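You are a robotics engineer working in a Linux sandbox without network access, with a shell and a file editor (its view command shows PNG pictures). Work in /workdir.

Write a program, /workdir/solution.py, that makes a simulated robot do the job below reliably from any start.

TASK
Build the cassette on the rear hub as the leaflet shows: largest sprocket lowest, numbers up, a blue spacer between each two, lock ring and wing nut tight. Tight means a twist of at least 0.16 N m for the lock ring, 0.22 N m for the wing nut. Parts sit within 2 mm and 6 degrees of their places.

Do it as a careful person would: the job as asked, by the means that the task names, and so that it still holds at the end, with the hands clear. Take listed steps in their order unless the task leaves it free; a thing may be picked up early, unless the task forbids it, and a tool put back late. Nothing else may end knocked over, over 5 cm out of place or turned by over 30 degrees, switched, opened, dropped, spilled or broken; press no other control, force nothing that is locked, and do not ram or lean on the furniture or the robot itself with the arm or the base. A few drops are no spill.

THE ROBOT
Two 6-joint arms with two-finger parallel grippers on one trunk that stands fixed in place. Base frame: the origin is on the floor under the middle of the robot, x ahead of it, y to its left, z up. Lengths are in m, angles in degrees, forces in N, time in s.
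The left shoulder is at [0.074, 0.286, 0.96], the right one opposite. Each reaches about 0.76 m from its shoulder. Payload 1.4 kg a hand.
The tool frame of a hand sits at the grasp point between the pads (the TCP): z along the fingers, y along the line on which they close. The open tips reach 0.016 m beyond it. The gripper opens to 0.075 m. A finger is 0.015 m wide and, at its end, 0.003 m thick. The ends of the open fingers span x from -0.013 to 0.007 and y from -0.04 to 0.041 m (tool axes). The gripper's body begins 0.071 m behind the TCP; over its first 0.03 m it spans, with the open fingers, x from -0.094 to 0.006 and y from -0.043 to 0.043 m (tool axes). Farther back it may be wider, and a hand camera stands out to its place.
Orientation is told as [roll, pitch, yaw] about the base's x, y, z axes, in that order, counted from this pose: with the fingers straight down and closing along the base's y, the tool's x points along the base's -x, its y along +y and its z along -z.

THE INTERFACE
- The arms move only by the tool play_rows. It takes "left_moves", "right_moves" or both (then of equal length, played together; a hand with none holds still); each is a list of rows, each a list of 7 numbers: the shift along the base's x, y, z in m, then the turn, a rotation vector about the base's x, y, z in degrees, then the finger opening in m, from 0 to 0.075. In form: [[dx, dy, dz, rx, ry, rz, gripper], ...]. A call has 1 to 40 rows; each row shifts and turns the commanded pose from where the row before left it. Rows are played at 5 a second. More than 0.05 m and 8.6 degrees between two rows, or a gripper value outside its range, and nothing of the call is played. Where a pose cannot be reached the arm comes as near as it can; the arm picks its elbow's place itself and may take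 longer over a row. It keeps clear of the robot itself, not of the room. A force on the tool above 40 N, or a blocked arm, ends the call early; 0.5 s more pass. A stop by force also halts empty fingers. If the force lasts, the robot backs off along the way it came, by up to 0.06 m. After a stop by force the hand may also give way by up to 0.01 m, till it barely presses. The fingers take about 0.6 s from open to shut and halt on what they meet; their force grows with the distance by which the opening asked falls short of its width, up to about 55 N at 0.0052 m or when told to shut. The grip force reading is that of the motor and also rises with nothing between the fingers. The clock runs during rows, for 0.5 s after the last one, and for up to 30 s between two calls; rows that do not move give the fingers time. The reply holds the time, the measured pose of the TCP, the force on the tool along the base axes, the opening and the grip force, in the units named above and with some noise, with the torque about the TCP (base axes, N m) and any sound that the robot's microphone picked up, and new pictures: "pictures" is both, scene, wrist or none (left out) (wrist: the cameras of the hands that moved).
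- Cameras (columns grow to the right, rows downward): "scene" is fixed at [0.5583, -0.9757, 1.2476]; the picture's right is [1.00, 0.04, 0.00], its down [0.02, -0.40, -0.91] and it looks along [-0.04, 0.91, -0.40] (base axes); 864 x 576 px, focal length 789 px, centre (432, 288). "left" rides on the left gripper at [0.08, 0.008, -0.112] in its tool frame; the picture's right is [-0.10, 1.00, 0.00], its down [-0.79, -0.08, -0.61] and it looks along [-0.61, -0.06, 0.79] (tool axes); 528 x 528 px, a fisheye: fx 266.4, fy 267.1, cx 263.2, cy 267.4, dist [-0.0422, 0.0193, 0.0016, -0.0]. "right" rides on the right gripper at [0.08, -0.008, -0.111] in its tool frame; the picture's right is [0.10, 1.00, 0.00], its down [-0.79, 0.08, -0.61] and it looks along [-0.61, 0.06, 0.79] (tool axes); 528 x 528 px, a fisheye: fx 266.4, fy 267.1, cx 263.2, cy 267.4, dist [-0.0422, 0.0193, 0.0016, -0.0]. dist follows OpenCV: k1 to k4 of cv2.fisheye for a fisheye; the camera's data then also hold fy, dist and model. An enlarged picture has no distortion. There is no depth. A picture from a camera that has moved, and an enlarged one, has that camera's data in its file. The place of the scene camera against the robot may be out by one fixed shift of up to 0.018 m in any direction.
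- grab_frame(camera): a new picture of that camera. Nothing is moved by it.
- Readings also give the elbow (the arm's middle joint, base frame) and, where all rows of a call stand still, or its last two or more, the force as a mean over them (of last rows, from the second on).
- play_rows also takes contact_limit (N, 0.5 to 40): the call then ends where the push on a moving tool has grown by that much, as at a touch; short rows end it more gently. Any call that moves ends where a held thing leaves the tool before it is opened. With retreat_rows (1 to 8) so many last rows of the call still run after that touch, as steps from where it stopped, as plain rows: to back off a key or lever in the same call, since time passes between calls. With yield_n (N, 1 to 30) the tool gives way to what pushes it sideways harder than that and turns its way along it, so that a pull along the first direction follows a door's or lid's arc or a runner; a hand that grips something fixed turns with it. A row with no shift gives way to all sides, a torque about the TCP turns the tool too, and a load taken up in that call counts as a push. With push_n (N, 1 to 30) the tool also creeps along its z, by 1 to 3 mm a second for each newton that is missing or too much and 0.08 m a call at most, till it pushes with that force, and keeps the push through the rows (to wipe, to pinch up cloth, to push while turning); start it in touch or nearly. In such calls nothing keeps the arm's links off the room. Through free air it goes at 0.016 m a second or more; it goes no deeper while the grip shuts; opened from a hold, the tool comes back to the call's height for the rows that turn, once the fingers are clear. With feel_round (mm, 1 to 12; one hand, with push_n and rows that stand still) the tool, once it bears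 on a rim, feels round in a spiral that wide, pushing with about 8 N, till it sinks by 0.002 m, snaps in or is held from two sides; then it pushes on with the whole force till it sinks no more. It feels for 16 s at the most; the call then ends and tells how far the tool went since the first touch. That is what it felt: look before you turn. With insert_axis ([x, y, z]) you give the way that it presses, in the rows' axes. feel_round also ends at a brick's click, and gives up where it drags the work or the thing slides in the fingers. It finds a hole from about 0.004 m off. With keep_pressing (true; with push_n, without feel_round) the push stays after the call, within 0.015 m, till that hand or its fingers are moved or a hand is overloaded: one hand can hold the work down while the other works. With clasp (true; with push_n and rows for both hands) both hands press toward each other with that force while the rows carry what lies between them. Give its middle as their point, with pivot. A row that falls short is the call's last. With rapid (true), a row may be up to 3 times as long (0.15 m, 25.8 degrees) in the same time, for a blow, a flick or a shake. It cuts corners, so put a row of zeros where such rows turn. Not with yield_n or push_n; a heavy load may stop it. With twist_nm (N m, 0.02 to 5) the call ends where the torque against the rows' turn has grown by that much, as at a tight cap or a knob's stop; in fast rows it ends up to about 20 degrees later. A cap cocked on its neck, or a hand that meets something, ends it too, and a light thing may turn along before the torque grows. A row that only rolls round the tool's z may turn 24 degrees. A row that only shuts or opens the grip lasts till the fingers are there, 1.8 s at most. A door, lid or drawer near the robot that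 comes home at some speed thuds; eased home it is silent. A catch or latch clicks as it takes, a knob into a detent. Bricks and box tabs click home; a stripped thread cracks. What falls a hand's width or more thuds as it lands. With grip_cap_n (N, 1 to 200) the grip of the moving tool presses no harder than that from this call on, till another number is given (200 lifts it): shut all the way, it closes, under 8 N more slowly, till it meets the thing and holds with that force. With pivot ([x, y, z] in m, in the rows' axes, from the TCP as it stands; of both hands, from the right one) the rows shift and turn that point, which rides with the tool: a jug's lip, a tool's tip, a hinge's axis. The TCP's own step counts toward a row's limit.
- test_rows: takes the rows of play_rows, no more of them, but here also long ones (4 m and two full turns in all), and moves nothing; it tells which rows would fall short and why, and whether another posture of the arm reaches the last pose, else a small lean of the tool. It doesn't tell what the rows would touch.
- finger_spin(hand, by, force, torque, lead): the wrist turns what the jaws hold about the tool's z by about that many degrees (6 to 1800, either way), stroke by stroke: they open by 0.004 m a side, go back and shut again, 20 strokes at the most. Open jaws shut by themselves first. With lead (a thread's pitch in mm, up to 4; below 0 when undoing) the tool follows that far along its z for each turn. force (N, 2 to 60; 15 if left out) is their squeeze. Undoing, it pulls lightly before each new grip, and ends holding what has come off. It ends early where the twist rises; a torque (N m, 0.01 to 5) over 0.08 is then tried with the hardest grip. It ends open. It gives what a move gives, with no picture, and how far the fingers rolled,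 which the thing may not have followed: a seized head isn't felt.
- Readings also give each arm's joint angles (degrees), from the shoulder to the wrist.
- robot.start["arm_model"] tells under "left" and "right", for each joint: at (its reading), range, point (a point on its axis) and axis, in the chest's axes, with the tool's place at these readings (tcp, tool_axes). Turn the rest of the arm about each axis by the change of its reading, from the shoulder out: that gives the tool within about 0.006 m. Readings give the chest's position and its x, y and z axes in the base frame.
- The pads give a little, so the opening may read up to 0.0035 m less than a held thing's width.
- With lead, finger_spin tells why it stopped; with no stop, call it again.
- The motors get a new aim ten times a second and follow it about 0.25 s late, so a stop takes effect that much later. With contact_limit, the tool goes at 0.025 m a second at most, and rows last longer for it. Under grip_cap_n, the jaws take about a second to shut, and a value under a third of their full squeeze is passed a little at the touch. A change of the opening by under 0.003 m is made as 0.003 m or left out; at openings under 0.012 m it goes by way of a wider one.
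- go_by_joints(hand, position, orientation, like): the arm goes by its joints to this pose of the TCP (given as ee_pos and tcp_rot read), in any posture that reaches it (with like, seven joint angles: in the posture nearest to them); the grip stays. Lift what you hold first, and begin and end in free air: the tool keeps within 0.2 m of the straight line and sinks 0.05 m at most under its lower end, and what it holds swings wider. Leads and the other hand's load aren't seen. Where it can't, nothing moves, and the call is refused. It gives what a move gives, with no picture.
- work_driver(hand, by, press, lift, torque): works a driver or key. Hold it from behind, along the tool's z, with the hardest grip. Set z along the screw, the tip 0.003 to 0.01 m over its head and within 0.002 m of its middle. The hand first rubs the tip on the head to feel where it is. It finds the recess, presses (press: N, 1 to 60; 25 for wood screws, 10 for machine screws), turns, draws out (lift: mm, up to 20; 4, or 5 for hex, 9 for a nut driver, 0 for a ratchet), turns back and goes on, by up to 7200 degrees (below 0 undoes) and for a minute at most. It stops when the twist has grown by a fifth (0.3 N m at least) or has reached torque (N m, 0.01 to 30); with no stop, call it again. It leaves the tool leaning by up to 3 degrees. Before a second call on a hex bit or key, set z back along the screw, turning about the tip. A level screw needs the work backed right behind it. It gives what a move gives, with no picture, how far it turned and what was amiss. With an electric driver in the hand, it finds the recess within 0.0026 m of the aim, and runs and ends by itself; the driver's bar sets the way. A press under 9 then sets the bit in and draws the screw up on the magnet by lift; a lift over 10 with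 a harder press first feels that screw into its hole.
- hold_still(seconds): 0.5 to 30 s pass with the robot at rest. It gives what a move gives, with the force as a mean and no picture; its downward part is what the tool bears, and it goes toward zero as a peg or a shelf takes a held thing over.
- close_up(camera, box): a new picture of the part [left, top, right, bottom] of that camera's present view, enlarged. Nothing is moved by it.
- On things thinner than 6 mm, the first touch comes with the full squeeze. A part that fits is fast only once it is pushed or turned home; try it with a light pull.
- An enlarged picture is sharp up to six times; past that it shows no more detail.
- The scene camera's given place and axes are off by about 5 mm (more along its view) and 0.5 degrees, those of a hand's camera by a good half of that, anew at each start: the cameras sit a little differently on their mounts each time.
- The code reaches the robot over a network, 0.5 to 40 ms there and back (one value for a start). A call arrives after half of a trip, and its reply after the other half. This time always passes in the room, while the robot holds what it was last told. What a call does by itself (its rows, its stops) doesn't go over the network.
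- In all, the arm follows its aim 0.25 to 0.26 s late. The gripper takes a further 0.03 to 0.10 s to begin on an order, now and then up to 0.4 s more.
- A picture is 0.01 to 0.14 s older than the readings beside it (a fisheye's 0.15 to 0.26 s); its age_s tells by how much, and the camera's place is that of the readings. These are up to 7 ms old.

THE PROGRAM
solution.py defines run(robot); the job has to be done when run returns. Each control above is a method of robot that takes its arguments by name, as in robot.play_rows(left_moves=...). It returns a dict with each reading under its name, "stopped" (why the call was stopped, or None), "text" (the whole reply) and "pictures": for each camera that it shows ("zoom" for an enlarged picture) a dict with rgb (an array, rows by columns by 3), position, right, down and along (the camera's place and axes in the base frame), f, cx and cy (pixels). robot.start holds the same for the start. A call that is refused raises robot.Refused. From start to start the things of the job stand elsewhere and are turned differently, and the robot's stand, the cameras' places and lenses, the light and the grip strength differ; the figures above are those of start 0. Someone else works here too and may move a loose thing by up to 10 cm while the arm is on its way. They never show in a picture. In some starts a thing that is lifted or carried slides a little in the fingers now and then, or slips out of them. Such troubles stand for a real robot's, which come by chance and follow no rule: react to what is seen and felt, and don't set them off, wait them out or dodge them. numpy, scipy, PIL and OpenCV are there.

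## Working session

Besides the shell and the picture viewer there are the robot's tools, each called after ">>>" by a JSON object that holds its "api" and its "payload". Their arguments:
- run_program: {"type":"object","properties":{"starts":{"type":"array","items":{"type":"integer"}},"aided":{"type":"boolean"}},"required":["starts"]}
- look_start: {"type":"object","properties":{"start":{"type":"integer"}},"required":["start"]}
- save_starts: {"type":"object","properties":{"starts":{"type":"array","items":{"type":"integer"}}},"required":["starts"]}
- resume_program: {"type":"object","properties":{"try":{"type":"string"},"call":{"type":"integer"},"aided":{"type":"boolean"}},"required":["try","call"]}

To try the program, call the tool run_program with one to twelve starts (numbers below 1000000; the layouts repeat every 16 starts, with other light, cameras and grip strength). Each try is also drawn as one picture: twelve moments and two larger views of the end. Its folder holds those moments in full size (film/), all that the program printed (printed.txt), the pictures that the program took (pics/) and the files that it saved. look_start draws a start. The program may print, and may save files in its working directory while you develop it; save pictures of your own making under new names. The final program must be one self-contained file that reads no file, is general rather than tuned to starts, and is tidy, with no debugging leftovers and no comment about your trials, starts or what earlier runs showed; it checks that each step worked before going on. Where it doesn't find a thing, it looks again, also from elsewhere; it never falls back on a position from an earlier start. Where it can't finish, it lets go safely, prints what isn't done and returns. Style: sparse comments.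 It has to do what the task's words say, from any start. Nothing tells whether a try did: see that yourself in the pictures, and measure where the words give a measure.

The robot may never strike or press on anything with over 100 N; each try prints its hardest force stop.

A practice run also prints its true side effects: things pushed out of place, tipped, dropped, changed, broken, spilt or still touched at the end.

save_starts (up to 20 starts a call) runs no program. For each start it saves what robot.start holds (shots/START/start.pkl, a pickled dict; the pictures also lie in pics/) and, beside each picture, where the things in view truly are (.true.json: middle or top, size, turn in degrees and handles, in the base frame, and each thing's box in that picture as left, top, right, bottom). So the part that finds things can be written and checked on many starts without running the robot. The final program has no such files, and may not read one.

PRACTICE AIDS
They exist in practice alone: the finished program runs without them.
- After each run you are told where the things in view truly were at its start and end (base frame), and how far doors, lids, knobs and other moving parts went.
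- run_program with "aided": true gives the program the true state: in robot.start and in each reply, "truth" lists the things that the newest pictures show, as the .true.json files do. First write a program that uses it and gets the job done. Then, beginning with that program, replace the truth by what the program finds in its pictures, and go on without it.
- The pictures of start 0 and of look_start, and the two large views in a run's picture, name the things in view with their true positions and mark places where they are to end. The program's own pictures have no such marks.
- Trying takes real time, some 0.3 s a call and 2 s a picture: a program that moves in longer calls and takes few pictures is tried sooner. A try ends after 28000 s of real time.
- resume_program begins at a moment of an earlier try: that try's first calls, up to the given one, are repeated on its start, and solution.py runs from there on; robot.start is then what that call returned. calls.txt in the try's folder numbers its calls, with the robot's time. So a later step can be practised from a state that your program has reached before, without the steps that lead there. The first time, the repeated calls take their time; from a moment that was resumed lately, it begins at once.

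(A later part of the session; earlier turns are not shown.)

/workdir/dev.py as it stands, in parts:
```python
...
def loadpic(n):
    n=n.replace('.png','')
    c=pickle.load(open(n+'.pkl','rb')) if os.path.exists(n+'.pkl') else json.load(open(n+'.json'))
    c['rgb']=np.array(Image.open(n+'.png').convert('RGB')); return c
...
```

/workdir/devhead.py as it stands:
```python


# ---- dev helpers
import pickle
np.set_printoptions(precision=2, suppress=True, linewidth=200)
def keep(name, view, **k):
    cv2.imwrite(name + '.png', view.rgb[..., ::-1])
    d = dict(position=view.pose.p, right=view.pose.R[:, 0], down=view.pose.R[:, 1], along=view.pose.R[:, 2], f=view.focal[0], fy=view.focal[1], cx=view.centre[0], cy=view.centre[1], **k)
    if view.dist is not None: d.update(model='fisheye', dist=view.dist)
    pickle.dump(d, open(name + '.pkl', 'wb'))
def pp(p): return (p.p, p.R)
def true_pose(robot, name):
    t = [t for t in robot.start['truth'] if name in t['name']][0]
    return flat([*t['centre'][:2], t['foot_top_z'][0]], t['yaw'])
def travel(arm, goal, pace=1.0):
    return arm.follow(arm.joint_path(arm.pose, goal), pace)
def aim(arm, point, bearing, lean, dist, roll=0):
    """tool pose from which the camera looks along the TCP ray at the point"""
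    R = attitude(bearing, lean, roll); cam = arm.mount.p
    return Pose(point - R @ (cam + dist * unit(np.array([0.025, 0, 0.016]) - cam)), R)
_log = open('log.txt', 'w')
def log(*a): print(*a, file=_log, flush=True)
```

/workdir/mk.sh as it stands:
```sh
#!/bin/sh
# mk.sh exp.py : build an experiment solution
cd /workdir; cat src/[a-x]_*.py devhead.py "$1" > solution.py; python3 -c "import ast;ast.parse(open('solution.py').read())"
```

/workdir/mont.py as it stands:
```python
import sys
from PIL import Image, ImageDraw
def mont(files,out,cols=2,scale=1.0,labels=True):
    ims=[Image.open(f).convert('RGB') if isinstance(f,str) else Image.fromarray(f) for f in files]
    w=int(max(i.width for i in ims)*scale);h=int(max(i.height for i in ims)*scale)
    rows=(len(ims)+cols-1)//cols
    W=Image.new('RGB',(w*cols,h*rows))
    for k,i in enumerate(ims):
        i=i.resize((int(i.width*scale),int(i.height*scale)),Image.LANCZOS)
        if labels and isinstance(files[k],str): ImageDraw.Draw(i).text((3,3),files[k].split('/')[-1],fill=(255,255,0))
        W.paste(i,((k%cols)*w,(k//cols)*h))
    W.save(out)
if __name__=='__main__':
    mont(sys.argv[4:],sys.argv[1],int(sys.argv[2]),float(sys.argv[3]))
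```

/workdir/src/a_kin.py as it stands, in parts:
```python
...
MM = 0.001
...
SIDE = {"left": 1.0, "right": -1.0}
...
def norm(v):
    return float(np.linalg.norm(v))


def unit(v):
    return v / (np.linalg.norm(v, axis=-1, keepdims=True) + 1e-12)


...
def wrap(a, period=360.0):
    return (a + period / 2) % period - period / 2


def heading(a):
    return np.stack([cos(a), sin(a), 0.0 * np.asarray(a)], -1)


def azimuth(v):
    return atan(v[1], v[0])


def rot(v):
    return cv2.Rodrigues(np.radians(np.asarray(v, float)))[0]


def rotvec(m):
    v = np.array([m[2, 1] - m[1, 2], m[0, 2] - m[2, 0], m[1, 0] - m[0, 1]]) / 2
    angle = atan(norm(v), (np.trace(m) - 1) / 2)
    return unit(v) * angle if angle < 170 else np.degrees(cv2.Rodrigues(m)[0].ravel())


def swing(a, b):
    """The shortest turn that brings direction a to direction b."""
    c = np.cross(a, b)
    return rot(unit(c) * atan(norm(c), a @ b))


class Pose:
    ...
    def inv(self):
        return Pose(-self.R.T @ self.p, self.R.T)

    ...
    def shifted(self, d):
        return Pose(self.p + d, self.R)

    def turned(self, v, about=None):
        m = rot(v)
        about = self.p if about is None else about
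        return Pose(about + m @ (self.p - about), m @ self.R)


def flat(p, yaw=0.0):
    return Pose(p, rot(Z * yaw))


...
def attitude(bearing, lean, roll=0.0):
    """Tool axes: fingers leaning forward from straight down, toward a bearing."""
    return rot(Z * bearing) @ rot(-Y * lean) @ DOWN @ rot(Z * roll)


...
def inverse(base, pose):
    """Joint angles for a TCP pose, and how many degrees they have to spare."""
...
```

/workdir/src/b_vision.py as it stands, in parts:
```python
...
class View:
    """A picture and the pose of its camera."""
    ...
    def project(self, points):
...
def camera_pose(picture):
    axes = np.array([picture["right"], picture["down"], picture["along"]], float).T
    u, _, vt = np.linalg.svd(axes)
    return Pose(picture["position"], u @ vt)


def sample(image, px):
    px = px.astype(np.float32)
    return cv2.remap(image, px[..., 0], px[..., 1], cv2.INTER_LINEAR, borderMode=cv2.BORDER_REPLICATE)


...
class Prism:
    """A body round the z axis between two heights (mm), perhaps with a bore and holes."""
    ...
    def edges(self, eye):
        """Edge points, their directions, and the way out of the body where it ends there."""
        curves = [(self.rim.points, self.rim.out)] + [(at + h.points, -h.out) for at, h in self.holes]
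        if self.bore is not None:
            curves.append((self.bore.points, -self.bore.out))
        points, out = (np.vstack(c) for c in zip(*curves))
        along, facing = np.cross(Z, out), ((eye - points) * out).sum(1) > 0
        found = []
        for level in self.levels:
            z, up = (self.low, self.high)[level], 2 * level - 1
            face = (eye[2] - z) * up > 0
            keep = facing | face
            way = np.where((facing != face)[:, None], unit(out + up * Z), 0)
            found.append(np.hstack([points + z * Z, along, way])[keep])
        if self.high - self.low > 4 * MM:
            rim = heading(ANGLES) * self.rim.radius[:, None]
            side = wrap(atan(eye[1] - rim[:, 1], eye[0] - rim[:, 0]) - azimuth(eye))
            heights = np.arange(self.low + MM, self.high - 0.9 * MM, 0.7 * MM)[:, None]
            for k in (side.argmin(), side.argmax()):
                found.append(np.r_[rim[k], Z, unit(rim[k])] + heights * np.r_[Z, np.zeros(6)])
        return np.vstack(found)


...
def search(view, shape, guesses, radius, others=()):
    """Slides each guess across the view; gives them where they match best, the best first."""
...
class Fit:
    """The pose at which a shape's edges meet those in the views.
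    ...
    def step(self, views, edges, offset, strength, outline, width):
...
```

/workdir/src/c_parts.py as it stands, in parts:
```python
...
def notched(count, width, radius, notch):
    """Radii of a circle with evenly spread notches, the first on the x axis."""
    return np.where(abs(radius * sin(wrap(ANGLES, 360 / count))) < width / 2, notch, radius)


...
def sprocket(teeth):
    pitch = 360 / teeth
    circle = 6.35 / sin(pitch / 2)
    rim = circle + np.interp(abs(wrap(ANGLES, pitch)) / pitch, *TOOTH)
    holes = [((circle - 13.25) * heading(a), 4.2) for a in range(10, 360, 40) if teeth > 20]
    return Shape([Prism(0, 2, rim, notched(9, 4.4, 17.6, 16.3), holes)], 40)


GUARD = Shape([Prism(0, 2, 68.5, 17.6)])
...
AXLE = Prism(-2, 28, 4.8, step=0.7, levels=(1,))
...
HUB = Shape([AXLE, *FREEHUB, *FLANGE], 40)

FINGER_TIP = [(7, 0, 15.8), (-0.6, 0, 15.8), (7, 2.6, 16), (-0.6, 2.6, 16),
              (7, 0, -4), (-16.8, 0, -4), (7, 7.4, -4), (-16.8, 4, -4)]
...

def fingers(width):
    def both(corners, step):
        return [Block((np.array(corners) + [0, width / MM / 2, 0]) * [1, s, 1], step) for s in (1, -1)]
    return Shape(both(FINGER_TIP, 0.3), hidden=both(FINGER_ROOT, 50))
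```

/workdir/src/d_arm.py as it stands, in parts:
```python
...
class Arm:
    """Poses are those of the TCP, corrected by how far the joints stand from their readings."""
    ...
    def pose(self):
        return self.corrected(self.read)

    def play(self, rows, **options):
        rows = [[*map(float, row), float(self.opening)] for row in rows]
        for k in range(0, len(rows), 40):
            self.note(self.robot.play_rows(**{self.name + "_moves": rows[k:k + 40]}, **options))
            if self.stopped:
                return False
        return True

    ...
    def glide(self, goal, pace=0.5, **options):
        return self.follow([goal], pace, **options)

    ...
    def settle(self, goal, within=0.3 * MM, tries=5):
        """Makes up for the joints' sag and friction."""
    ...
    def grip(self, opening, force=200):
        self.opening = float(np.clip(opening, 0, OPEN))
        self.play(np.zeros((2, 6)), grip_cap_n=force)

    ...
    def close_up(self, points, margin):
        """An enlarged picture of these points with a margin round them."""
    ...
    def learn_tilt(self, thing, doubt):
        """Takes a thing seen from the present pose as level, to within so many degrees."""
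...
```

View /workdir/pics/m1.png

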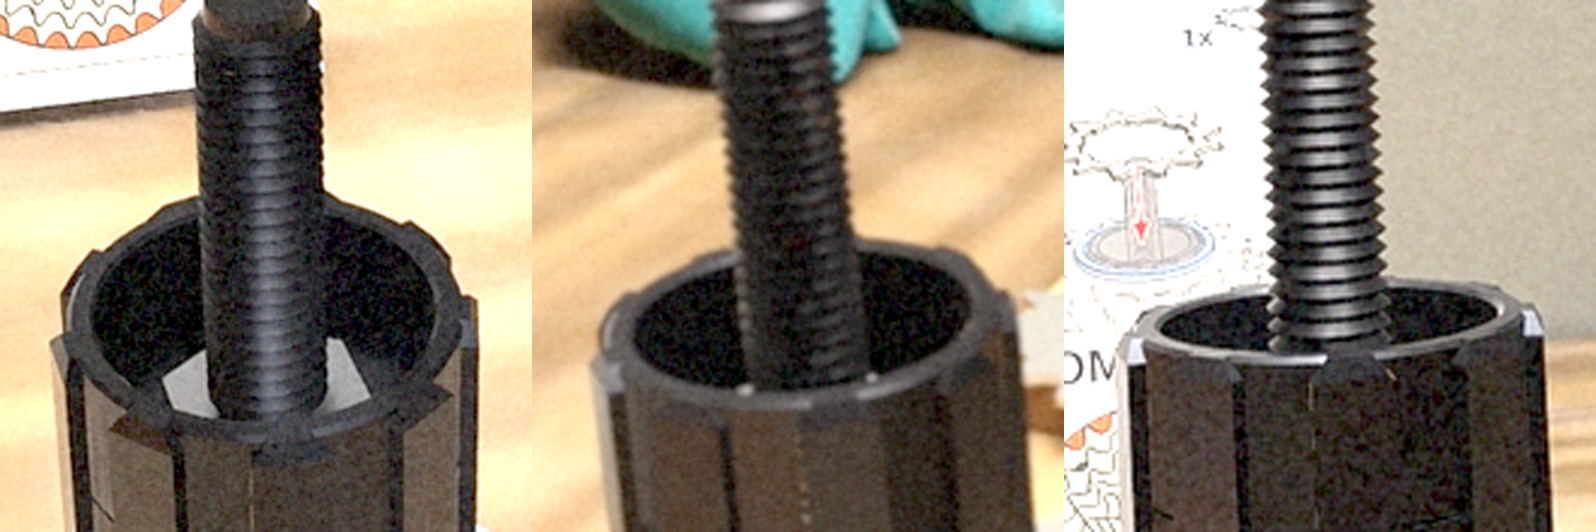

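```bash
cd /workdir && python3 - <<'EOF'
s=open('/workdir/src/c_parts.py').read()
a=s.index('AXLE = '); b=s.index('FOOT = ')
s=s[:a]+'''AXLE = [Prism(-8, 27, 4.9, levels=()), Prism(27, 28, 4.1, step=0.5, levels=(1,))]
FREEHUB = [Prism(-38, -1.4, notched(9, 5.7, 17.4, 16.0), step=0.7), Prism(-1.4, 0, 16.0, 13.9, levels=(1,))]
FLANGE = [Prism(-43.6, -38, 21.05),
          Prism(-46.8, -43.7, 29.1, holes=[(24.5 * heading(a), 1.2) for a in np.arange(16) * 22.5])]
'''+s[b:].replace('[AXLE, ','[*AXLE, ')
a=s.index('FINGER_TIP'); b=s.index('def fingers')
s=s[:a]+'''FINGER_TIP = [(4.5, 0, 16), (-5, 0, 16), (4.5, 2.9, 16), (-5, 2.9, 16),
              (5, 0, -4), (-21.5, 0, -4), (5, 7.3, -4), (-21.5, 4, -4)]
FINGER_ROOT = [(5, 0, -3), (-20, 0, -3), (5, 7.2, -3), (-20, 4, -3),
               (6, 0, -50), (-60, 0, -50), (6, 36, -50), (-60, 10, -50)]


'''+s[b:]
open('/workdir/src/c_parts.py','w').write(s)
s=open('/workdir/src/b_vision.py').read()
s=s.replace("        found = []\n        for level","        found = [np.zeros((0, 9))]\n        for level")
open('/workdir/src/b_vision.py','w').write(s)
EOF
cat > exp/e3.py <<'EOF'
def calibrate(a):
    a.grip(.04)
    v=a.close_up(a.pose@np.array([[.005,s*.024,.008] for s in (1,-1)]),.010); sh=fingers(a.width); T=a.pose
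    f=Fit([v],sh,T,[.005]*3+[.02]*3,start=search(v,sh,[T],.009)[0],spans=(5,3,2,2))
    a.mount=f.pose.inv@v.pose; log('cal',a.name,(T.inv@f.pose).p*1000,f.score)
def run(robot):
    L,R=Arm(robot,'left'),Arm(robot,'right')
    for a in (L,R):
        travel(a,Pose([0.36,SIDE[a.name]*0.3,0.97],attitude(0,0))); calibrate(a)
    L.grip(.0)
    g=Pose([0.33,0.10,0.99],attitude(-20,10)); travel(L,g)
    travel(R,aim(R,g.p,70,56,.19)); R.play(np.zeros((3,6)))
    keep('side0',R.close_up(L.pose.p,.025),tool=pp(L.pose),w=L.width)
    L.glide(L.pose.shifted([0,0,.025])); L.play(np.zeros((3,6)))
    keep('side1',R.close_up(L.pose.p-[0,0,.015],.025),tool=pp(L.pose),w=L.width)
    travel(R,Pose([0.3,-0.35,0.98],attitude(0,0)))
    a=L; s=true_pose(robot,'twenty-four'); sh=sprocket(24); b0=azimuth(s.p-a.base); a.grip(.012)
    for lean in (0,15,30,40):
        Rr=attitude(b0,lean); tip=np.array([.0045,0,.016])
        g=Pose(s.p+heading(b0)*.028-Rr@tip+[0,0,.03],Rr)
        if lean==0: travel(a,g.shifted([0,0,.1]))
        a.glide(g); a.play(np.zeros((2,6)))
        def look(first=False):
            nonlocal s
            v=a.close_up(s@(heading(np.arange(0,360,45))*.05),.01); oth=[(fingers(a.width),a.pose)]
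            s=search(v,sh,[s.turned(Z*d) for d in np.arange(-4.5,4.6,1.5)],.02 if first else .005,oth)[0]
            f=Fit([v],sh,s,[.01]*3+[3]*3,oth); s=a.learn_tilt(f.pose,.3); t=s.inv@a.pose
            log(lean,'tip above top %.2f'%((t@tip)[2]*1000-2),'tcp z %.2f'%(t.p[2]*1000-2),'lean %.1f'%np.degrees(np.arccos(-t.R[2,2])),'side %.1f'%np.degrees(t.R[2,1]),'sc %.2f'%f.score,a.force)
            return v
        look(True)
        a.glide(Pose(s.p+heading(b0)*.028-Rr@tip+[0,0,.004],Rr)); look()
        for k in range(2):
            a.play([[0,0,-.001,0,0,0]]*6); v=look()
        keep(f'touch{lean}',v)
        a.play([[0,0,.01,0,0,0]]*4)
EOF
./mk.sh exp/e3.py
```

```text
(no output)
```

>>> {"api": "run_program", "payload": {"starts": [4,9], "aided": true}}

```text
start 4: the program ran to its end; ended at 61 s after 57 calls; force stops 0; side effects: none; picture: runs/010_start4/film.png
truly, at the start (base frame, m): rear hub middle [0.44, 0.15, 0.829], turned -90.0 degrees; spoke guard middle [0.491, 0.475, 0.762], turned -92.0 degrees; thirty-two tooth sprocket middle [0.487, 0.315, 0.762], turned -92.0 degrees; spacer middle [0.435, -0.061, 0.764], turned -90.0 degrees; twenty-eight tooth sprocket middle [0.332, 0.484, 0.762], turned -92.0 degrees; spacer middle [0.435, -0.141, 0.764], turned -90.0 degrees; twenty-four tooth sprocket middle [0.321, 0.319, 0.762], turned -92.0 degrees; spacer middle [0.335, 0.024, 0.764], turned -90.0 degrees; twenty-one tooth sprocket middle [0.518, 0.013, 0.762], turned -90.0 degrees; spacer middle [0.36, -0.046, 0.764], turned -90.0 degrees; eighteen tooth sprocket middle [0.522, -0.217, 0.762], turned -90.0 degrees; spacer middle [0.368, -0.116, 0.764], turned -90.0 degrees; sixteen tooth sprocket middle [0.525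, -0.105, 0.762], turned -90.0 degrees; spacer middle [0.355, -0.186, 0.764], turned -90.0 degrees; fourteen tooth sprocket middle [0.412, 0.023, 0.762], turned -90.0 degrees; spacer middle [0.288, -0.031, 0.764], turned -90.0 degrees
truly, at the end (base frame, m): rear hub middle [0.44, 0.15, 0.829], turned -90.0 degrees; spoke guard middle [0.491, 0.475, 0.762], turned -92.0 degrees; thirty-two tooth sprocket middle [0.487, 0.315, 0.762], turned -92.0 degrees; spacer middle [0.435, -0.061, 0.764], turned -90.0 degrees; twenty-eight tooth sprocket middle [0.332, 0.484, 0.762], turned -92.0 degrees; spacer middle [0.435, -0.141, 0.764], turned -90.0 degrees; twenty-four tooth sprocket middle [0.332, 0.322, 0.762], turned -95.0 degrees; spacer middle [0.335, 0.024, 0.764], turned -90.0 degrees; twenty-one tooth sprocket middle [0.518, 0.013, 0.762], turned -90.0 degrees; spacer middle [0.36, -0.046, 0.764], turned -90.0 degrees; eighteen tooth sprocket middle [0.522, -0.217, 0.762], turned -90.0 degrees; spacer middle [0.368, -0.116, 0.764], turned -90.0 degrees; sixteen tooth sprocket middle [0.525, -0.105, 0.762], turned -90.0 degrees; spacer middle [0.355, -0.186, 0.764], turned -90.0 degrees; fourteen tooth sprocket middle [0.412, 0.023, 0.762], turned -90.0 degrees; spacer middle [0.288, -0.031, 0.764], turned -90.0 degrees

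start 9: the program ran to its end; ended at 60 s after 57 calls; force stops 0; side effects: none; picture: runs/010_start9/film.png
truly, at the start (base frame, m): rear hub middle [0.49, 0.1, 0.829], turned -90.0 degrees; spoke guard middle [0.562, 0.437, 0.762], turned -96.0 degrees; thirty-two tooth sprocket middle [0.547, 0.278, 0.762], turned -96.0 degrees; spacer middle [0.499, -0.112, 0.764], turned -87.0 degrees; twenty-eight tooth sprocket middle [0.405, 0.458, 0.762], turned -96.0 degrees; spacer middle [0.503, -0.192, 0.764], turned -87.0 degrees; twenty-four tooth sprocket middle [0.381, 0.294, 0.762], turned -96.0 degrees; spacer middle [0.395, -0.032, 0.764], turned -87.0 degrees; twenty-one tooth sprocket middle [0.579, -0.034, 0.762], turned -87.0 degrees; spacer middle [0.423, -0.101, 0.764], turned -87.0 degrees; eighteen tooth sprocket middle [0.593, -0.264, 0.762], turned -87.0 degrees; spacer middle [0.435, -0.17, 0.764], turned -87.0 degrees; sixteen tooth sprocket middle [0.591, -0.152, 0.762], turned -87.0 degrees; spacer middle [0.425, -0.241, 0.764], turned -87.0 degrees; fourteen tooth sprocket middle [0.472, -0.03, 0.762], turned -87.0 degrees; spacer middle [0.351, -0.089, 0.764], turned -87.0 degrees
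truly, at the end (base frame, m): rear hub middle [0.49, 0.1, 0.829], turned -90.0 degrees; spoke guard middle [0.562, 0.437, 0.762], turned -96.0 degrees; thirty-two tooth sprocket middle [0.547, 0.278, 0.762], turned -96.0 degrees; spacer middle [0.499, -0.112, 0.764], turned -87.0 degrees; twenty-eight tooth sprocket middle [0.405, 0.458, 0.762], turned -96.0 degrees; spacer middle [0.503, -0.192, 0.764], turned -87.0 degrees; twenty-four tooth sprocket middle [0.384, 0.294, 0.762], turned -96.0 degrees; spacer middle [0.395, -0.032, 0.764], turned -87.0 degrees; twenty-one tooth sprocket middle [0.579, -0.034, 0.762], turned -87.0 degrees; spacer middle [0.423, -0.101, 0.764], turned -87.0 degrees; eighteen tooth sprocket middle [0.593, -0.264, 0.762], turned -87.0 degrees; spacer middle [0.435, -0.17, 0.764], turned -87.0 degrees; sixteen tooth sprocket middle [0.591, -0.152, 0.762], turned -87.0 degrees; spacer middle [0.425, -0.241, 0.764], turned -87.0 degrees; fourteen tooth sprocket middle [0.472, -0.03, 0.762], turned -87.0 degrees; spacer middle [0.351, -0.089, 0.764], turned -87.0 degrees
```

```bash
cd /workdir && cat runs/010_start*/log.txt | tr -s ' '; cat > t7.py <<'EOF'
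from dev import *
ims=[]
for n in ('010_start4/side0','010_start9/side0'):
    c=loadpic('runs/'+n); v=View(c,camera_pose(c)); T=Pose(*c['tool']); print(T.inv@v.pose.p)
    g=np.arange(-300,300)*.1*MM; xx,zz=np.meshgrid(g,g)
    im=sample(v.rgb,v.project(T@np.stack([xx,0*xx,zz],-1))); im=(255*(im/255.)**.55).astype(np.uint8)
    im[::50,:,0]=255; im[:,::50,0]=255
    ims.append(im)
mont(ims,'pics/m1.png',2,1)
EOF
python3 t7.py
```

```text
cal left [ 0.16 -0.75 2.89] 0.6842726212803019
cal right [-1.46 2.55 -1.95] 0.6919966554515576
0 tip above top 28.97 tcp z 45.06 lean 1.2 side 0.2 sc 0.82 [-0.1 0.2 1.5]
0 tip above top 2.37 tcp z 18.38 lean 0.4 side -0.4 sc 0.80 [2.4 0.8 0.3]
0 tip above top 0.20 tcp z 16.21 lean 0.4 side -0.4 sc 0.80 [-0.7 -0.4 4.9]
0 tip above top 0.15 tcp z 16.16 lean 0.4 side -0.3 sc 0.80 [-1.8 -0.7 9.9]
15 tip above top 28.31 tcp z 44.93 lean 14.5 side 0.3 sc 0.77 [ 2.4 0.5 -0.6]
15 tip above top 6.08 tcp z 22.70 lean 15.3 side 0.2 sc 0.76 [ 1.3 -0.7 3.4]
15 tip above top 0.92 tcp z 17.54 lean 15.6 side 0.1 sc 0.78 [-0.7 0.4 1.6]
15 tip above top 0.80 tcp z 17.42 lean 15.6 side 0.1 sc 0.77 [-2.5 0.1 8.9]
30 tip above top 28.35 tcp z 44.49 lean 29.6 side 0.3 sc 0.80 [ 1.3 0.3 -2.1]
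30 tip above top 5.36 tcp z 21.47 lean 29.9 side 0.2 sc 0.78 [ 1.3 -0.2 4.6]
30 tip above top 1.43 tcp z 17.49 lean 30.6 side 0.2 sc 0.79 [-2. 0. 5.3]
30 tip above top 1.46 tcp z 17.37 lean 32.6 side 0.2 sc 0.75 [-3.1 -0.8 8.9]
40 tip above top 28.83 tcp z 43.98 lean 40.0 side -0.1 sc 0.81 [ 1.3 0.1 -0.4]
40 tip above top 5.22 tcp z 20.35 lean 40.1 side -0.0 sc 0.81 [-0.1 -0.5 3.2]
40 tip above top 1.77 tcp z 16.75 lean 41.4 side 0.0 sc 0.80 [-1.3 -0.4 3.4]
40 tip above top -3.54 tcp z 11.29 lean 42.5 side -0.1 sc 0.22 [0.3 0.6 2.2]
cal left [ 2.18 -0.64 -1.14] 0.6328799234969276
cal right [ 0.26 -1.65 -1.27] 0.6802847680670244
0 tip above top 31.16 tcp z 47.01 lean 1.8 side 0.5 sc 0.89 [ 0.7 -0.3 -0.1]
0 tip above top 4.31 tcp z 20.26 lean 0.6 side -0.0 sc 0.83 [ 3.1 -0.3 1.5]
0 tip above top 0.33 tcp z 16.27 lean 0.8 side -0.1 sc 0.83 [-3. 0.4 1.9]
0 tip above top 0.30 tcp z 16.24 lean 0.8 side -0.1 sc 0.83 [-1.7 0.6 4. ]
15 tip above top 27.62 tcp z 44.24 lean 14.5 side 0.0 sc 0.82 [ 2.6 0.8 -0.4]
15 tip above top 7.91 tcp z 24.53 lean 15.4 side -0.1 sc 0.83 [ 0.4 -0.6 1.4]
15 tip above top 0.85 tcp z 17.47 lean 15.5 side -0.1 sc 0.84 [0.7 0.5 1.6]
15 tip above top 0.72 tcp z 17.34 lean 15.5 side -0.1 sc 0.84 [-1.2 0.4 5.5]
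30 tip above top 26.51 tcp z 42.65 lean 29.6 side 0.2 sc 0.88 [ 0.9 -1.2 -0.2]
30 tip above top 7.35 tcp z 23.43 lean 30.4 side 0.1 sc 0.86 [ 0.4 -0.1 2. ]
30 tip above top 1.32 tcp z 17.39 lean 30.5 side 0.2 sc 0.87 [0.4 0.3 1.1]
30 tip above top 1.25 tcp z 17.25 lean 31.4 side 0.1 sc 0.87 [-3.3 0.3 5.4]
40 tip above top 27.05 tcp z 42.27 lean 39.4 side 0.2 sc 0.87 [ 0.9 0.4 -0.4]
40 tip above top 6.09 tcp z 21.21 lean 40.2 side 0.1 sc 0.86 [ 2.3 -0.1 2.3]
40 tip above top 1.58 tcp z 16.60 lean 41.1 side 0.0 sc 0.87 [-0.9 -0.4 3.1]
40 tip above top 1.62 tcp z 16.46 lean 42.4 side 0.0 sc 0.86 [-1.3 -0.1 3.7]
[-0.02 -0.19 -0.03]
[-0.01 -0.19 -0.03]
```

View /workdir/pics/m1.png

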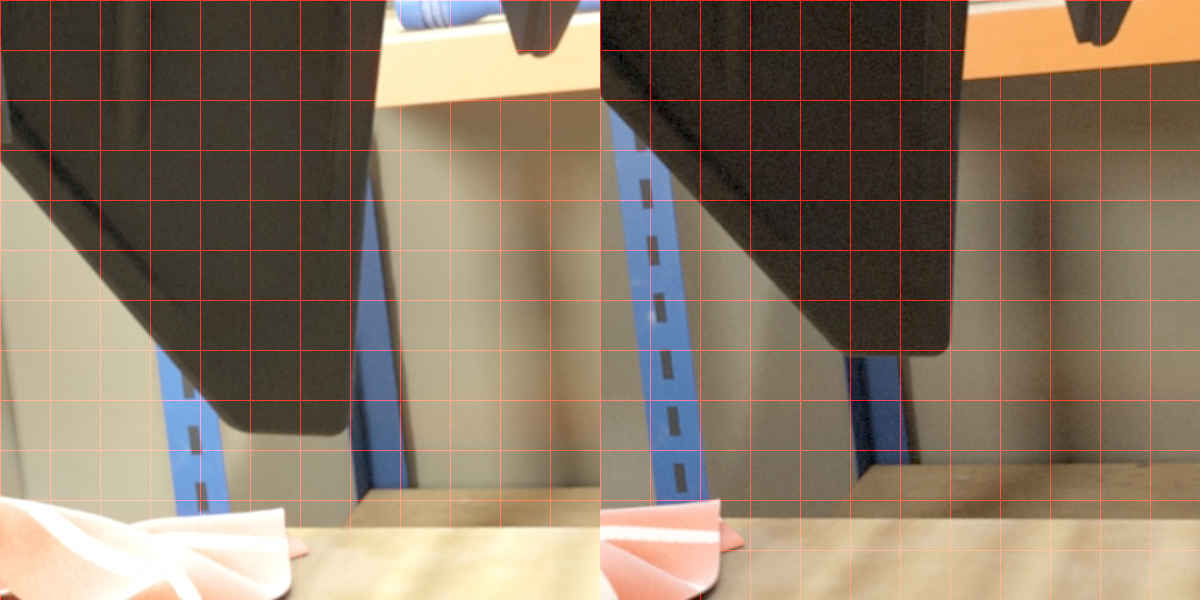

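```bash
cd /workdir
cat >> devhead.py <<'EOF'
def calibrate(a):
    a.grip(.04)
    v=a.close_up(a.pose@np.array([[.005,s*.024,.008] for s in (1,-1)]),.010); sh=fingers(a.width); T=a.pose
    f=Fit([v],sh,T,[.005]*3+[.02]*3,start=search(v,sh,[T],.009)[0],spans=(5,3,2,2))
    a.mount=f.pose.inv@v.pose; log('cal',a.name,(T.inv@f.pose).p*1000,f.score)
CORNER=np.array([.0068,0,.0162])
RING=heading(np.arange(0,360,45))
def brief(p): return '%s yaw %.1f tilt %s'%(p.p*1000,p.yaw,rotvec(swing(Z,p.R[:,2]))[:2])
EOF
cat > exp/e4.py <<'EOF'
TILT,PROT=8,.002
def grip_pose(lean,across,prot):
    R=attitude(0,lean); h=prot+.001
    ahead=(min(h/max(np.tan(np.radians(lean)),1e-3),.011)-h*np.tan(np.radians(lean)))/2
    return Pose(np.array([-ahead,across,-prot])-R@CORNER,R)
def run(robot):
    a,R=Arm(robot,'left'),Arm(robot,'right')
    travel(a,Pose([0.36,0.3,0.97],attitude(0,0))); calibrate(a)
    hub=true_pose(robot,'hub').shifted([0,0,.15]); bh=azimuth(hub.p-a.base)
    def oth(): return [(fingers(a.width),a.pose)]
    def see_hub(first=False):
        nonlocal hub
        a.play(np.zeros((2,6)))
        v=a.close_up(hub@np.array([[0,0,.028],[0,0,-.045]]),.022)
        f=Fit([v],HUB,hub,[.01]*3+[3]*3,oth(),spans=(12,8,5,3,2,2),start=search(v,HUB,[hub],.02,oth())[0])
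        hub=a.learn_tilt(f.pose,.3); log('hub',brief(hub),f.score)
    travel(a,aim(a,hub.p,bh,33,.18)); see_hub()
    top=-.038
    for name,sh,rad in (('guard',GUARD,.0685),('thirty-two',sprocket(32),.0667),('twenty-eight',sprocket(28),.0587),('twenty-four',sprocket(24),.0506)):
        s=true_pose(robot,name); side=1; best=None
        for lean in range(18,46,2):
            G=grip_pose(lean,side*(rad+.0155)/2,PROT); C=[]
            for b2 in bh+np.arange(-30,31,3):
                s2=min(inverse(a.base,flat(hub.p+Z*z,b2)@Pose(R=rot(X*t*side))@G)[1] for z,t in ((.04,0),(0,TILT)))
                bs=azimuth(s.p-a.base); b1=bs+wrap(b2-hub.yaw+s.yaw-bs,40)
                s1=min(inverse(a.base,flat(s.p+Z*z,b1)@G)[1] for z in (0,.05))
                C.append((min(s1,s2,10)-.1*abs(b2-bh)-.05*abs(b1-bs),min(s1,s2),b1,b2))
            best=max(C)
            if best[1]>4: break
        _,_,b1,b2=best; rel=b1-s.yaw; log('==',name,lean,best)
        def look(sh,s,radius,others=None,yaws=np.arange(-4.5,4.6,1.5),loose=[.01]*3+[3]*3):
            v=a.close_up(s@(RING*rad),.008); o=oth()
            f=Fit([v],sh,s,loose,o,start=search(v,sh,[s.turned(s.R[:,2]*d) for d in (yaws if sh.period else [0])],radius,o)[0])
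            return f,v
        a.grip(rad-.0155+.010)
        up=lambda z: flat(s.p+Z*z,s.yaw+rel)@G
        hi=up(0); hi=Pose([*(a.base[:2]+unit(hi.p[:2]-a.base[:2])*min(.5,norm(hi.p[:2]-a.base[:2]))),.96],hi.R)
        travel(a,hi); travel(a,up(.04)); a.play(np.zeros((2,6)))
        f,v=look(sh,s,.02); s=a.learn_tilt(f.pose,.3); log('see',brief(s),f.score)
        a.glide(up(.009)); a.settle(up(.009),1*MM,2)
        f,v=look(sh,s,.004); s=f.pose; log('see',brief(s),f.score)
        a.glide(up(0)); a.settle(up(0),.8*MM,4); log('at',step(up(0),a.pose)[:3]*1000)
        a.grip(0,30); log('width',a.width)
        held=a.pose.inv@s
        a.glide(a.pose.shifted([0,0,.03])); a.play(np.zeros((2,6)))
        f,v=look(sh,a.pose@held,.005,yaws=np.arange(-9,9.1,1.5)); keep(name+'_held',v); log('moved in hand',step(a.pose@held,f.pose)*[1e3,1e3,1e3,1,1,1],f.score,'prot',(f.pose.inv@a.pose@CORNER)[2]*1000); held=a.pose.inv@f.pose
        prot=-(held.inv@CORNER)[2]
        yaw=(flat(hub.p,b2)@G@held).yaw; yaw+=wrap(hub.yaw-yaw,40) if sh.period else 0
        def at(out,z,tilt=TILT,fw=0):
            far=-side*heading(b2+90); near=hub.p-far*.0163
            return flat(hub.p,yaw).turned(np.cross(Z,far)*tilt,near).shifted(far*out+Z*z+heading(b2)*fw)@held.inv
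        travel(a,hi); travel(a,at(0,.045,0)); a.settle(at(0,.045,0),1*MM,2)
        def both(tag):
            nonlocal hub,held
            a.play(np.zeros((1,6)))
            v1=a.close_up(a.pose@held@(RING*rad),.004); v2=a.close_up(hub@np.array([[0,0,.028],[0,0,-.01]]),.016); o=oth()
            P=a.pose@held
            f=Fit([v1,v2],sh,P,[.002]*3+[2]*3,o+[(HUB,hub)]); held=a.pose.inv@f.pose; o=o+[(sh,f.pose)]
            g=Fit([v2],HUB,hub,[.001]*3+[.2]*3,o,start=search(v2,HUB,[hub],.003,o)[0],spans=(5,3,2,2)); d=(g.pose.p-hub.p)*1000; hub=g.pose
            F=flat(hub.p,b2); r=F.inv@f.pose
            log(tag,'rel',r.p*1000,'tilt',rotvec(swing(Z,r.R[:,2]))[:2],'yaw %.1f'%wrap(f.pose.yaw-hub.yaw,40),'sc %.2f %.2f'%(f.score,g.score),'hubmove',d,'F',a.force)
            keep(f'{name}_{tag}',v2,hub=pp(hub),part=pp(f.pose),tool=pp(a.pose),w=a.width); keep(f'{name}_{tag}_w',v1)
        a.glide(at(.002,prot+.008)); both('above')
        a.glide(at(.002,prot+.005)); a.settle(at(.002,prot+.005),.6*MM,4)
        a.glide(at(.002,prot-.001),.1); both('down')
        far=-side*heading(b2+90)
        a.play([np.r_[-far*.001,0,0,0]]*6); both('hooked')
        a.grip(a.width+.005); a.play(np.zeros((2,6))); log(a.text[-200:])
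        keep(name+'_after',a.close_up(hub.p-Z*.02,.07))
        a.glide(a.pose.shifted([0,0,.05]))
        if name=='guard': pass
        travel(a,aim(a,hub.p,bh,33,.18)); a.play(np.zeros((2,6))); v=a.close_up(hub.p-Z*.02,.07); keep(name+'_end',v)
        P=hub@flat([0,0,top]); o=oth()+[(HUB,hub)]
        f=Fit([v],sh,P,[.002]*3+[2,2,10],o,start=search(v,sh,[P.turned(Z*d) for d in range(-6,7,2)],.004,o)[0]); log('END',(hub.inv@f.pose).p*1000,f.score); top+=.002
        if f.score<.4: break
EOF
./mk.sh exp/e4.py
```

```text
(no output)
```

>>> {"api": "run_program", "payload": {"starts": [0,9], "aided": true}}

```text
start 0: the program ran to its end; ended at 84 s after 95 calls; force stops 0; side effects: none; picture: runs/011_start0/film.png
truly, at the start (base frame, m): rear hub middle [0.544, 0.0, 0.829], turned -90.0 degrees; spoke guard middle [0.65, 0.346, 0.762], turned -88.0 degrees; thirty-two tooth sprocket middle [0.655, 0.186, 0.762], turned -88.0 degrees; spacer middle [0.535, -0.211, 0.764], turned -90.0 degrees; twenty-eight tooth sprocket middle [0.49, 0.346, 0.762], turned -88.0 degrees; spacer middle [0.535, -0.291, 0.764], turned -90.0 degrees; twenty-four tooth sprocket middle [0.489, 0.181, 0.762], turned -88.0 degrees; spacer middle [0.435, -0.126, 0.764], turned -90.0 degrees; twenty-one tooth sprocket middle [0.618, -0.137, 0.762], turned -90.0 degrees; spacer middle [0.46, -0.196, 0.764], turned -90.0 degrees; eighteen tooth sprocket middle [0.622, -0.367, 0.762], turned -90.0 degrees; spacer middle [0.468, -0.266, 0.764], turned -90.0 degrees; sixteen tooth sprocket middle [0.625, -0.255, 0.762], turned -90.0 degrees; spacer middle [0.455, -0.336, 0.764], turned -90.0 degrees; fourteen tooth sprocket middle [0.512, -0.127, 0.762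], turned -90.0 degrees; spacer middle [0.388, -0.181, 0.764], turned -90.0 degrees
truly, at the end (base frame, m): rear hub middle [0.544, 0.0, 0.829], turned -90.0 degrees; spoke guard middle [0.545, 0.0, 0.853], turned -136.0 degrees; thirty-two tooth sprocket middle [0.656, 0.185, 0.762], turned -87.0 degrees; spacer middle [0.535, -0.211, 0.764], turned -90.0 degrees; twenty-eight tooth sprocket middle [0.49, 0.346, 0.762], turned -88.0 degrees; spacer middle [0.535, -0.291, 0.764], turned -90.0 degrees; twenty-four tooth sprocket middle [0.489, 0.181, 0.762], turned -88.0 degrees; spacer middle [0.435, -0.126, 0.764], turned -90.0 degrees; twenty-one tooth sprocket middle [0.618, -0.137, 0.762], turned -90.0 degrees; spacer middle [0.46, -0.196, 0.764], turned -90.0 degrees; eighteen tooth sprocket middle [0.622, -0.367, 0.762], turned -90.0 degrees; spacer middle [0.468, -0.266, 0.764], turned -90.0 degrees; sixteen tooth sprocket middle [0.625, -0.255, 0.762], turned -90.0 degrees; spacer middle [0.455, -0.336, 0.764], turned -90.0 degrees; fourteen tooth sprocket middle [0.512, -0.127, 0.762], turned -90.0 degrees; spacer middle [0.388, -0.181, 0.764], turned -90.0 degrees

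start 9: the program ran to its end; ended at 46 s after 52 calls; force stops 0; side effects: none; picture: runs/011_start9/film.png
truly, at the start (base frame, m): rear hub middle [0.49, 0.1, 0.829], turned -90.0 degrees; spoke guard middle [0.562, 0.437, 0.762], turned -96.0 degrees; thirty-two tooth sprocket middle [0.547, 0.278, 0.762], turned -96.0 degrees; spacer middle [0.499, -0.112, 0.764], turned -87.0 degrees; twenty-eight tooth sprocket middle [0.405, 0.458, 0.762], turned -96.0 degrees; spacer middle [0.503, -0.192, 0.764], turned -87.0 degrees; twenty-four tooth sprocket middle [0.381, 0.294, 0.762], turned -96.0 degrees; spacer middle [0.395, -0.032, 0.764], turned -87.0 degrees; twenty-one tooth sprocket middle [0.579, -0.034, 0.762], turned -87.0 degrees; spacer middle [0.423, -0.101, 0.764], turned -87.0 degrees; eighteen tooth sprocket middle [0.593, -0.264, 0.762], turned -87.0 degrees; spacer middle [0.435, -0.17, 0.764], turned -87.0 degrees; sixteen tooth sprocket middle [0.591, -0.152, 0.762], turned -87.0 degrees; spacer middle [0.425, -0.241, 0.764], turned -87.0 degrees; fourteen tooth sprocket middle [0.472, -0.03, 0.762], turned -87.0 degrees; spacer middle [0.351, -0.089, 0.764], turned -87.0 degrees
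truly, at the end (base frame, m): rear hub middle [0.49, 0.1, 0.829], turned -90.0 degrees; spoke guard middle [0.495, 0.103, 0.883], turned -121.0 degrees; thirty-two tooth sprocket middle [0.547, 0.278, 0.762], turned -96.0 degrees; spacer middle [0.499, -0.112, 0.764], turned -87.0 degrees; twenty-eight tooth sprocket middle [0.405, 0.458, 0.762], turned -96.0 degrees; spacer middle [0.503, -0.192, 0.764], turned -87.0 degrees; twenty-four tooth sprocket middle [0.381, 0.294, 0.762], turned -96.0 degrees; spacer middle [0.395, -0.032, 0.764], turned -87.0 degrees; twenty-one tooth sprocket middle [0.579, -0.034, 0.762], turned -87.0 degrees; spacer middle [0.423, -0.101, 0.764], turned -87.0 degrees; eighteen tooth sprocket middle [0.593, -0.264, 0.762], turned -87.0 degrees; spacer middle [0.435, -0.17, 0.764], turned -87.0 degrees; sixteen tooth sprocket middle [0.591, -0.152, 0.762], turned -87.0 degrees; spacer middle [0.425, -0.241, 0.764], turned -87.0 degrees; fourteen tooth sprocket middle [0.472, -0.03, 0.762], turned -87.0 degrees; spacer middle [0.351, -0.089, 0.764], turned -87.0 degrees
```

```bash
cd /workdir && ls runs | tail -2; cat runs/011_start*/log.txt | tr -s ' ' | cut -c1-170
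```

```text
011_start0
011_start9
cal left [ 2.25 -0.59 3.09] 0.6154201801610056
hub [536.5 -0.19 892.07] yaw -90.5 tilt [-0.05 -0.03] 0.7512601500125227
== guard 30 (np.float64(2.1624557459518274), np.float64(4.276405786935191), np.float64(22.75888294564507), np.float64(-19.773970419667773))
see [642.03 351.37 763.17] yaw -88.3 tilt [0.45 0.28] 0.8252161286769092
see [641.44 351.51 761.45] yaw -88.3 tilt [0.54 0.01] 0.9269680682895985
at [-0.25 -0.98 -0.47]
width 0.05
moved in hand [ 1.87 1.9 0.93 -0.31 -0.11 -0.11] 0.9167221211685346 prot -6.153302088936604
above rel [-0.88 0.22 11.54] tilt [ 7.12 -0.01] yaw 0.2 sc 0.91 0.63 hubmove [-0.52 -1.32 0.37] F [ 3.4 -2. 1.1]
down rel [-0.05 -2.14 5.39] tilt [ 8.23 -0.22] yaw -0.0 sc 0.92 0.49 hubmove [0.51 0.59 0.13] F [ 3.5 -1.3 1.7]
hooked rel [-0.58 -1.84 4.48] tilt [ 7.91 -0.21] yaw 0.1 sc 0.93 0.44 hubmove [ 1.32 1.32 -0.03] F [ 2.5 -2.2 0.7]
bow: [0.085, -0.3238, 1.2241]
left joints allow a turn about the tool's z of: [130.0, -110.0]
chest position: [-0.0001, -0.0002, 0.9599]
chest axes: [[1.0, 0.0, 0.0], [0.0, 1.0, 0.0], [0.0, 0.0, 1.0]]
END [ 2.92 -2.15 -38.13] 0.5440051634597921
== thirty-two 32 (np.float64(3.1776561625525654), np.float64(6.756715987254697), np.float64(0.7554145922099593), np.float64(-1.7739704196677728))
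see [647.2 187.28 763.35] yaw -88.8 tilt [ 0.13 -0.05] 0.6643169849582302
see [647.28 186.55 764.34] yaw -89.0 tilt [ 0.07 -0.33] 0.8531770647791551
at [0.71 0.33 0.15]
width 0.0
moved in hand [ 5.3 1.67 4.75 -0.51 -0.71 7.25] 0.16972363084852293 prot -3.7657689938207435
above rel [ 1.19 0.59 10.03] tilt [7.78 0.11] yaw 0.0 sc 0.15 0.58 hubmove [-1.19 -2.24 -0.27] F [ 1. -0.4 0.6]
down rel [-1.31 -0.82 -1.93] tilt [8.51 0.85] yaw -0.1 sc 0.16 0.45 hubmove [-0.29 0.37 0.1 ] F [ 4.8 -2.1 1. ]
hooked rel [-2.09 0.44 -1.82] tilt [9.01 0.69] yaw 0.6 sc 0.16 0.52 hubmove [0.87 2.54 0.19] F [ 3.8 -2.5 0.2]
bow: [0.085, -0.3238, 1.2241]
left joints allow a turn about the tool's z of: [140.0, -100.0]
chest position: [-0.0001, -0.0002, 0.9599]
chest axes: [[1.0, 0.0, 0.0], [0.0, 1.0, 0.0], [0.0, 0.0, 1.0]]
END [ 0.66 -1.21 -35.56] 0.18437775541956994
cal left [ 2.18 -0.64 -1.13] 0.633592661253359
hub [481.55 104.13 889.74] yaw -89.2 tilt [-0.06 -0.04] 0.786535980284097
== guard 18 (np.float64(9.646311051381957), np.float64(10.118990398497626), np.float64(8.181571660169155), np.float64(-24.979506504062492))
see [548.2 437.52 751.31] yaw -99.4 tilt [ 0.85 -1.04] 0.24867403715047515
see [548.87 441.81 749.96] yaw -99.4 tilt [-0.25 -0.71] 0.2530706956009306
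at [1.65 1.24 1.58]
width 0.0499
moved in hand [ 6.58 -7.4 1.79 -2.22 -2.55 0.21] 0.2834660553129717 prot -0.06459194321382228
above rel [-1.55 -5.05 2.49] tilt [ 7.03 -0.2 ] yaw -0.4 sc 0.30 0.18 hubmove [3.24 0.16 2.31] F [ 2.2 -0.9 0.4]
down rel [-1.65 -3.11 -5.54] tilt [7.73 0.31] yaw 0.1 sc 0.31 0.20 hubmove [ 3.29 -0.12 2.87] F [-2.2 0.3 -0.9]
hooked rel [-1.5 -3.22 -5.77] tilt [7.53 0.34] yaw 0.0 sc 0.37 0.24 hubmove [0.46 0.71 0.3 ] F [ 0.3 -1.2 0.4]
t_elbow: [0.094, -0.3241, 1.2228]
left joints allow a turn about the tool's z of: [120.0, -120.0]
chest position: [0.0002, 0.0002, 0.96]
chest axes: [[1.0, 0.0, 0.0], [0.0, 1.0, 0.0], [0.0, 0.0, 1.0]]
END [ -1.54 -1.94 -39.32] 0.1192941613109975
```

```bash
cd /workdir && cd runs && ls 011_start0/pics | tr '\n' ' ' | sed 's/[0-9a-z_]*.json//g'; ls 011_start9/pics | tr '\n' ' '| sed 's/[0-9a-z_]*.json//g'; cat 011_start0/calls.txt | sed -n 50,68p | cut -c1-150; python3 ../mont.py ../pics/m1.png 4 0.72 011_start0/guard_held.png 011_start0/guard_above.png 011_start0/guard_hooked.png 011_start0/thirty-two_held.png 011_start9/guard_held.png 011_start9/guard_above.png 011_start9/guard_hooked_w.png 011_start9/guard_end.png
```

```text
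 000_left.png  000_right.png  000_scene.png  003_zoom.png  007_zoom.png  013_zoom.png  018_zoom.png  028_zoom.png  036_zoom.png  037_zoom.png  046_zoom.png  047_zoom.png  051_zoom.png  052_zoom.png  055_zoom.png  060_zoom.png  066_zoom.png  070_zoom.png  078_zoom.png  086_zoom.png  087_zoom.png  096_zoom.png  097_zoom.png  101_zoom.png  102_zoom.png  105_zoom.png  110_zoom.png  000_left.png  000_right.png  000_scene.png  003_zoom.png  007_zoom.png  013_zoom.png  018_zoom.png  028_zoom.png  036_zoom.png  037_zoom.png  046_zoom.png  047_zoom.png  051_zoom.png  052_zoom.png  055_zoom.png  060_zoom.png 50 45.5 s play_rows
51 46.4 s play_rows
52 46.4 s close_up
53 47.8 s play_rows
54 50.0 s play_rows
55 51.8 s play_rows
56 52.7 s play_rows
57 52.7 s close_up
58 54.1 s play_rows
59 54.8 s play_rows
60 55.5 s play_rows
61 55.5 s close_up
62 56.5 s play_rows
63 57.2 s play_rows
64 60.5 s play_rows
65 61.4 s play_rows
66 62.4 s play_rows
67 62.4 s close_up
68 64.3 s play_rows
```

View /workdir/pics/m1.png

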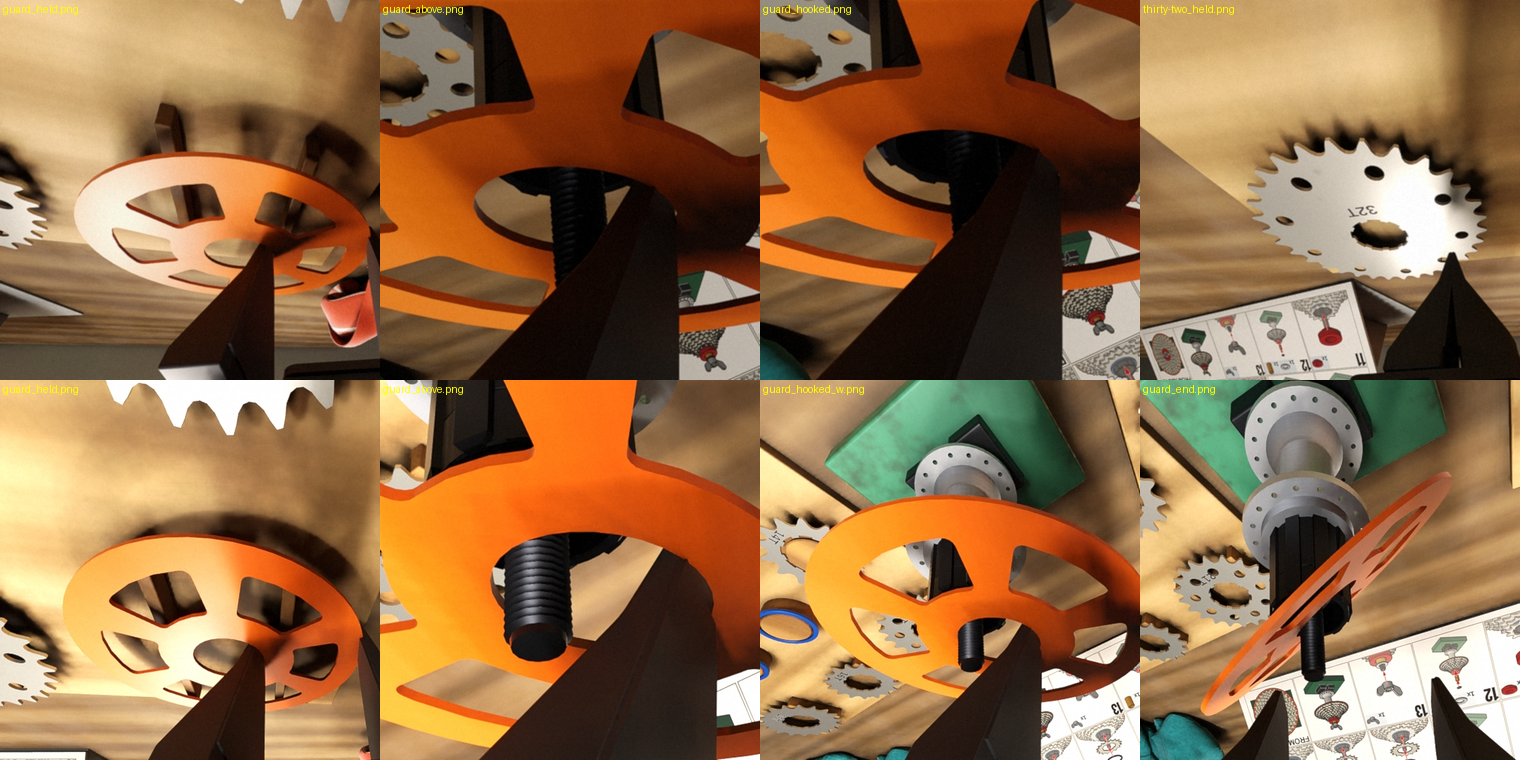

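```bash
cd /workdir && cat > exp/e5.py <<'EOF'
def run(robot):
    a=Arm(robot,'left')
    for g in (Pose([0.42,0.3,0.9],attitude(0,18)),Pose([0.62,0.25,0.83],attitude(-5,32))):
        travel(a,g)
        r=lambda v,t=0:np.r_[np.array(v)*MM,0,0,t]
        def ramp(v,fr): return [r(v)]+[-r(v)*f for f in fr]
        def decay(v,amps):
            P=[0]+[x*(-1)**i for i,x in enumerate(amps)]+[0]; return [r(v)*(q-p) for p,q in zip(P,P[1:])]
        prof={'A':ramp([0,0,8],[.5,.5]),'B':ramp([0,4,8],[.25]*4),'B2':ramp([0,4,8],[0,.4,.3,.2,.1]),'B3':ramp([-4,4,8],[0,.5,.5]),'D':ramp([0,4,8],[.125]*8),
              'C':decay([0,2,3],[1,.85,.7,.55,.4,.25]),'C2':decay([2,2,2],[1,.85,.7,.55,.4,.25]),'E':ramp([0,3,5],[0,1])}
        for k,rows in prof.items():
            L=[];S=[]
            for i in range(6):
                c=r([.5*(i%2*2-1),.5*(i%2*2-1),.5*(i%2*2-1)]); rr=np.array(rows+[r([0,0,0])]*2); rr[0]+=c
                a.play(rr); L.append((a.read.p-g.p)*1000-np.array([.5,.5,.5])*(i%2-1))
                if i%3==0: p=a.read.p; a.play(np.zeros((2,6))); S.append(norm(a.read.p-p)*1000)
            log(k,'mean',np.mean(L,0),'std',np.std(L,0),'creep',np.array(S))
        p=a.read.p
        for w,f in ((.03,200),(0,30),(.075,200)):
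            a.grip(w,f); log('grip',w,(a.read.p-p)*1000,a.width)
EOF
./mk.sh exp/e5.py
```

```text
(no output)
```

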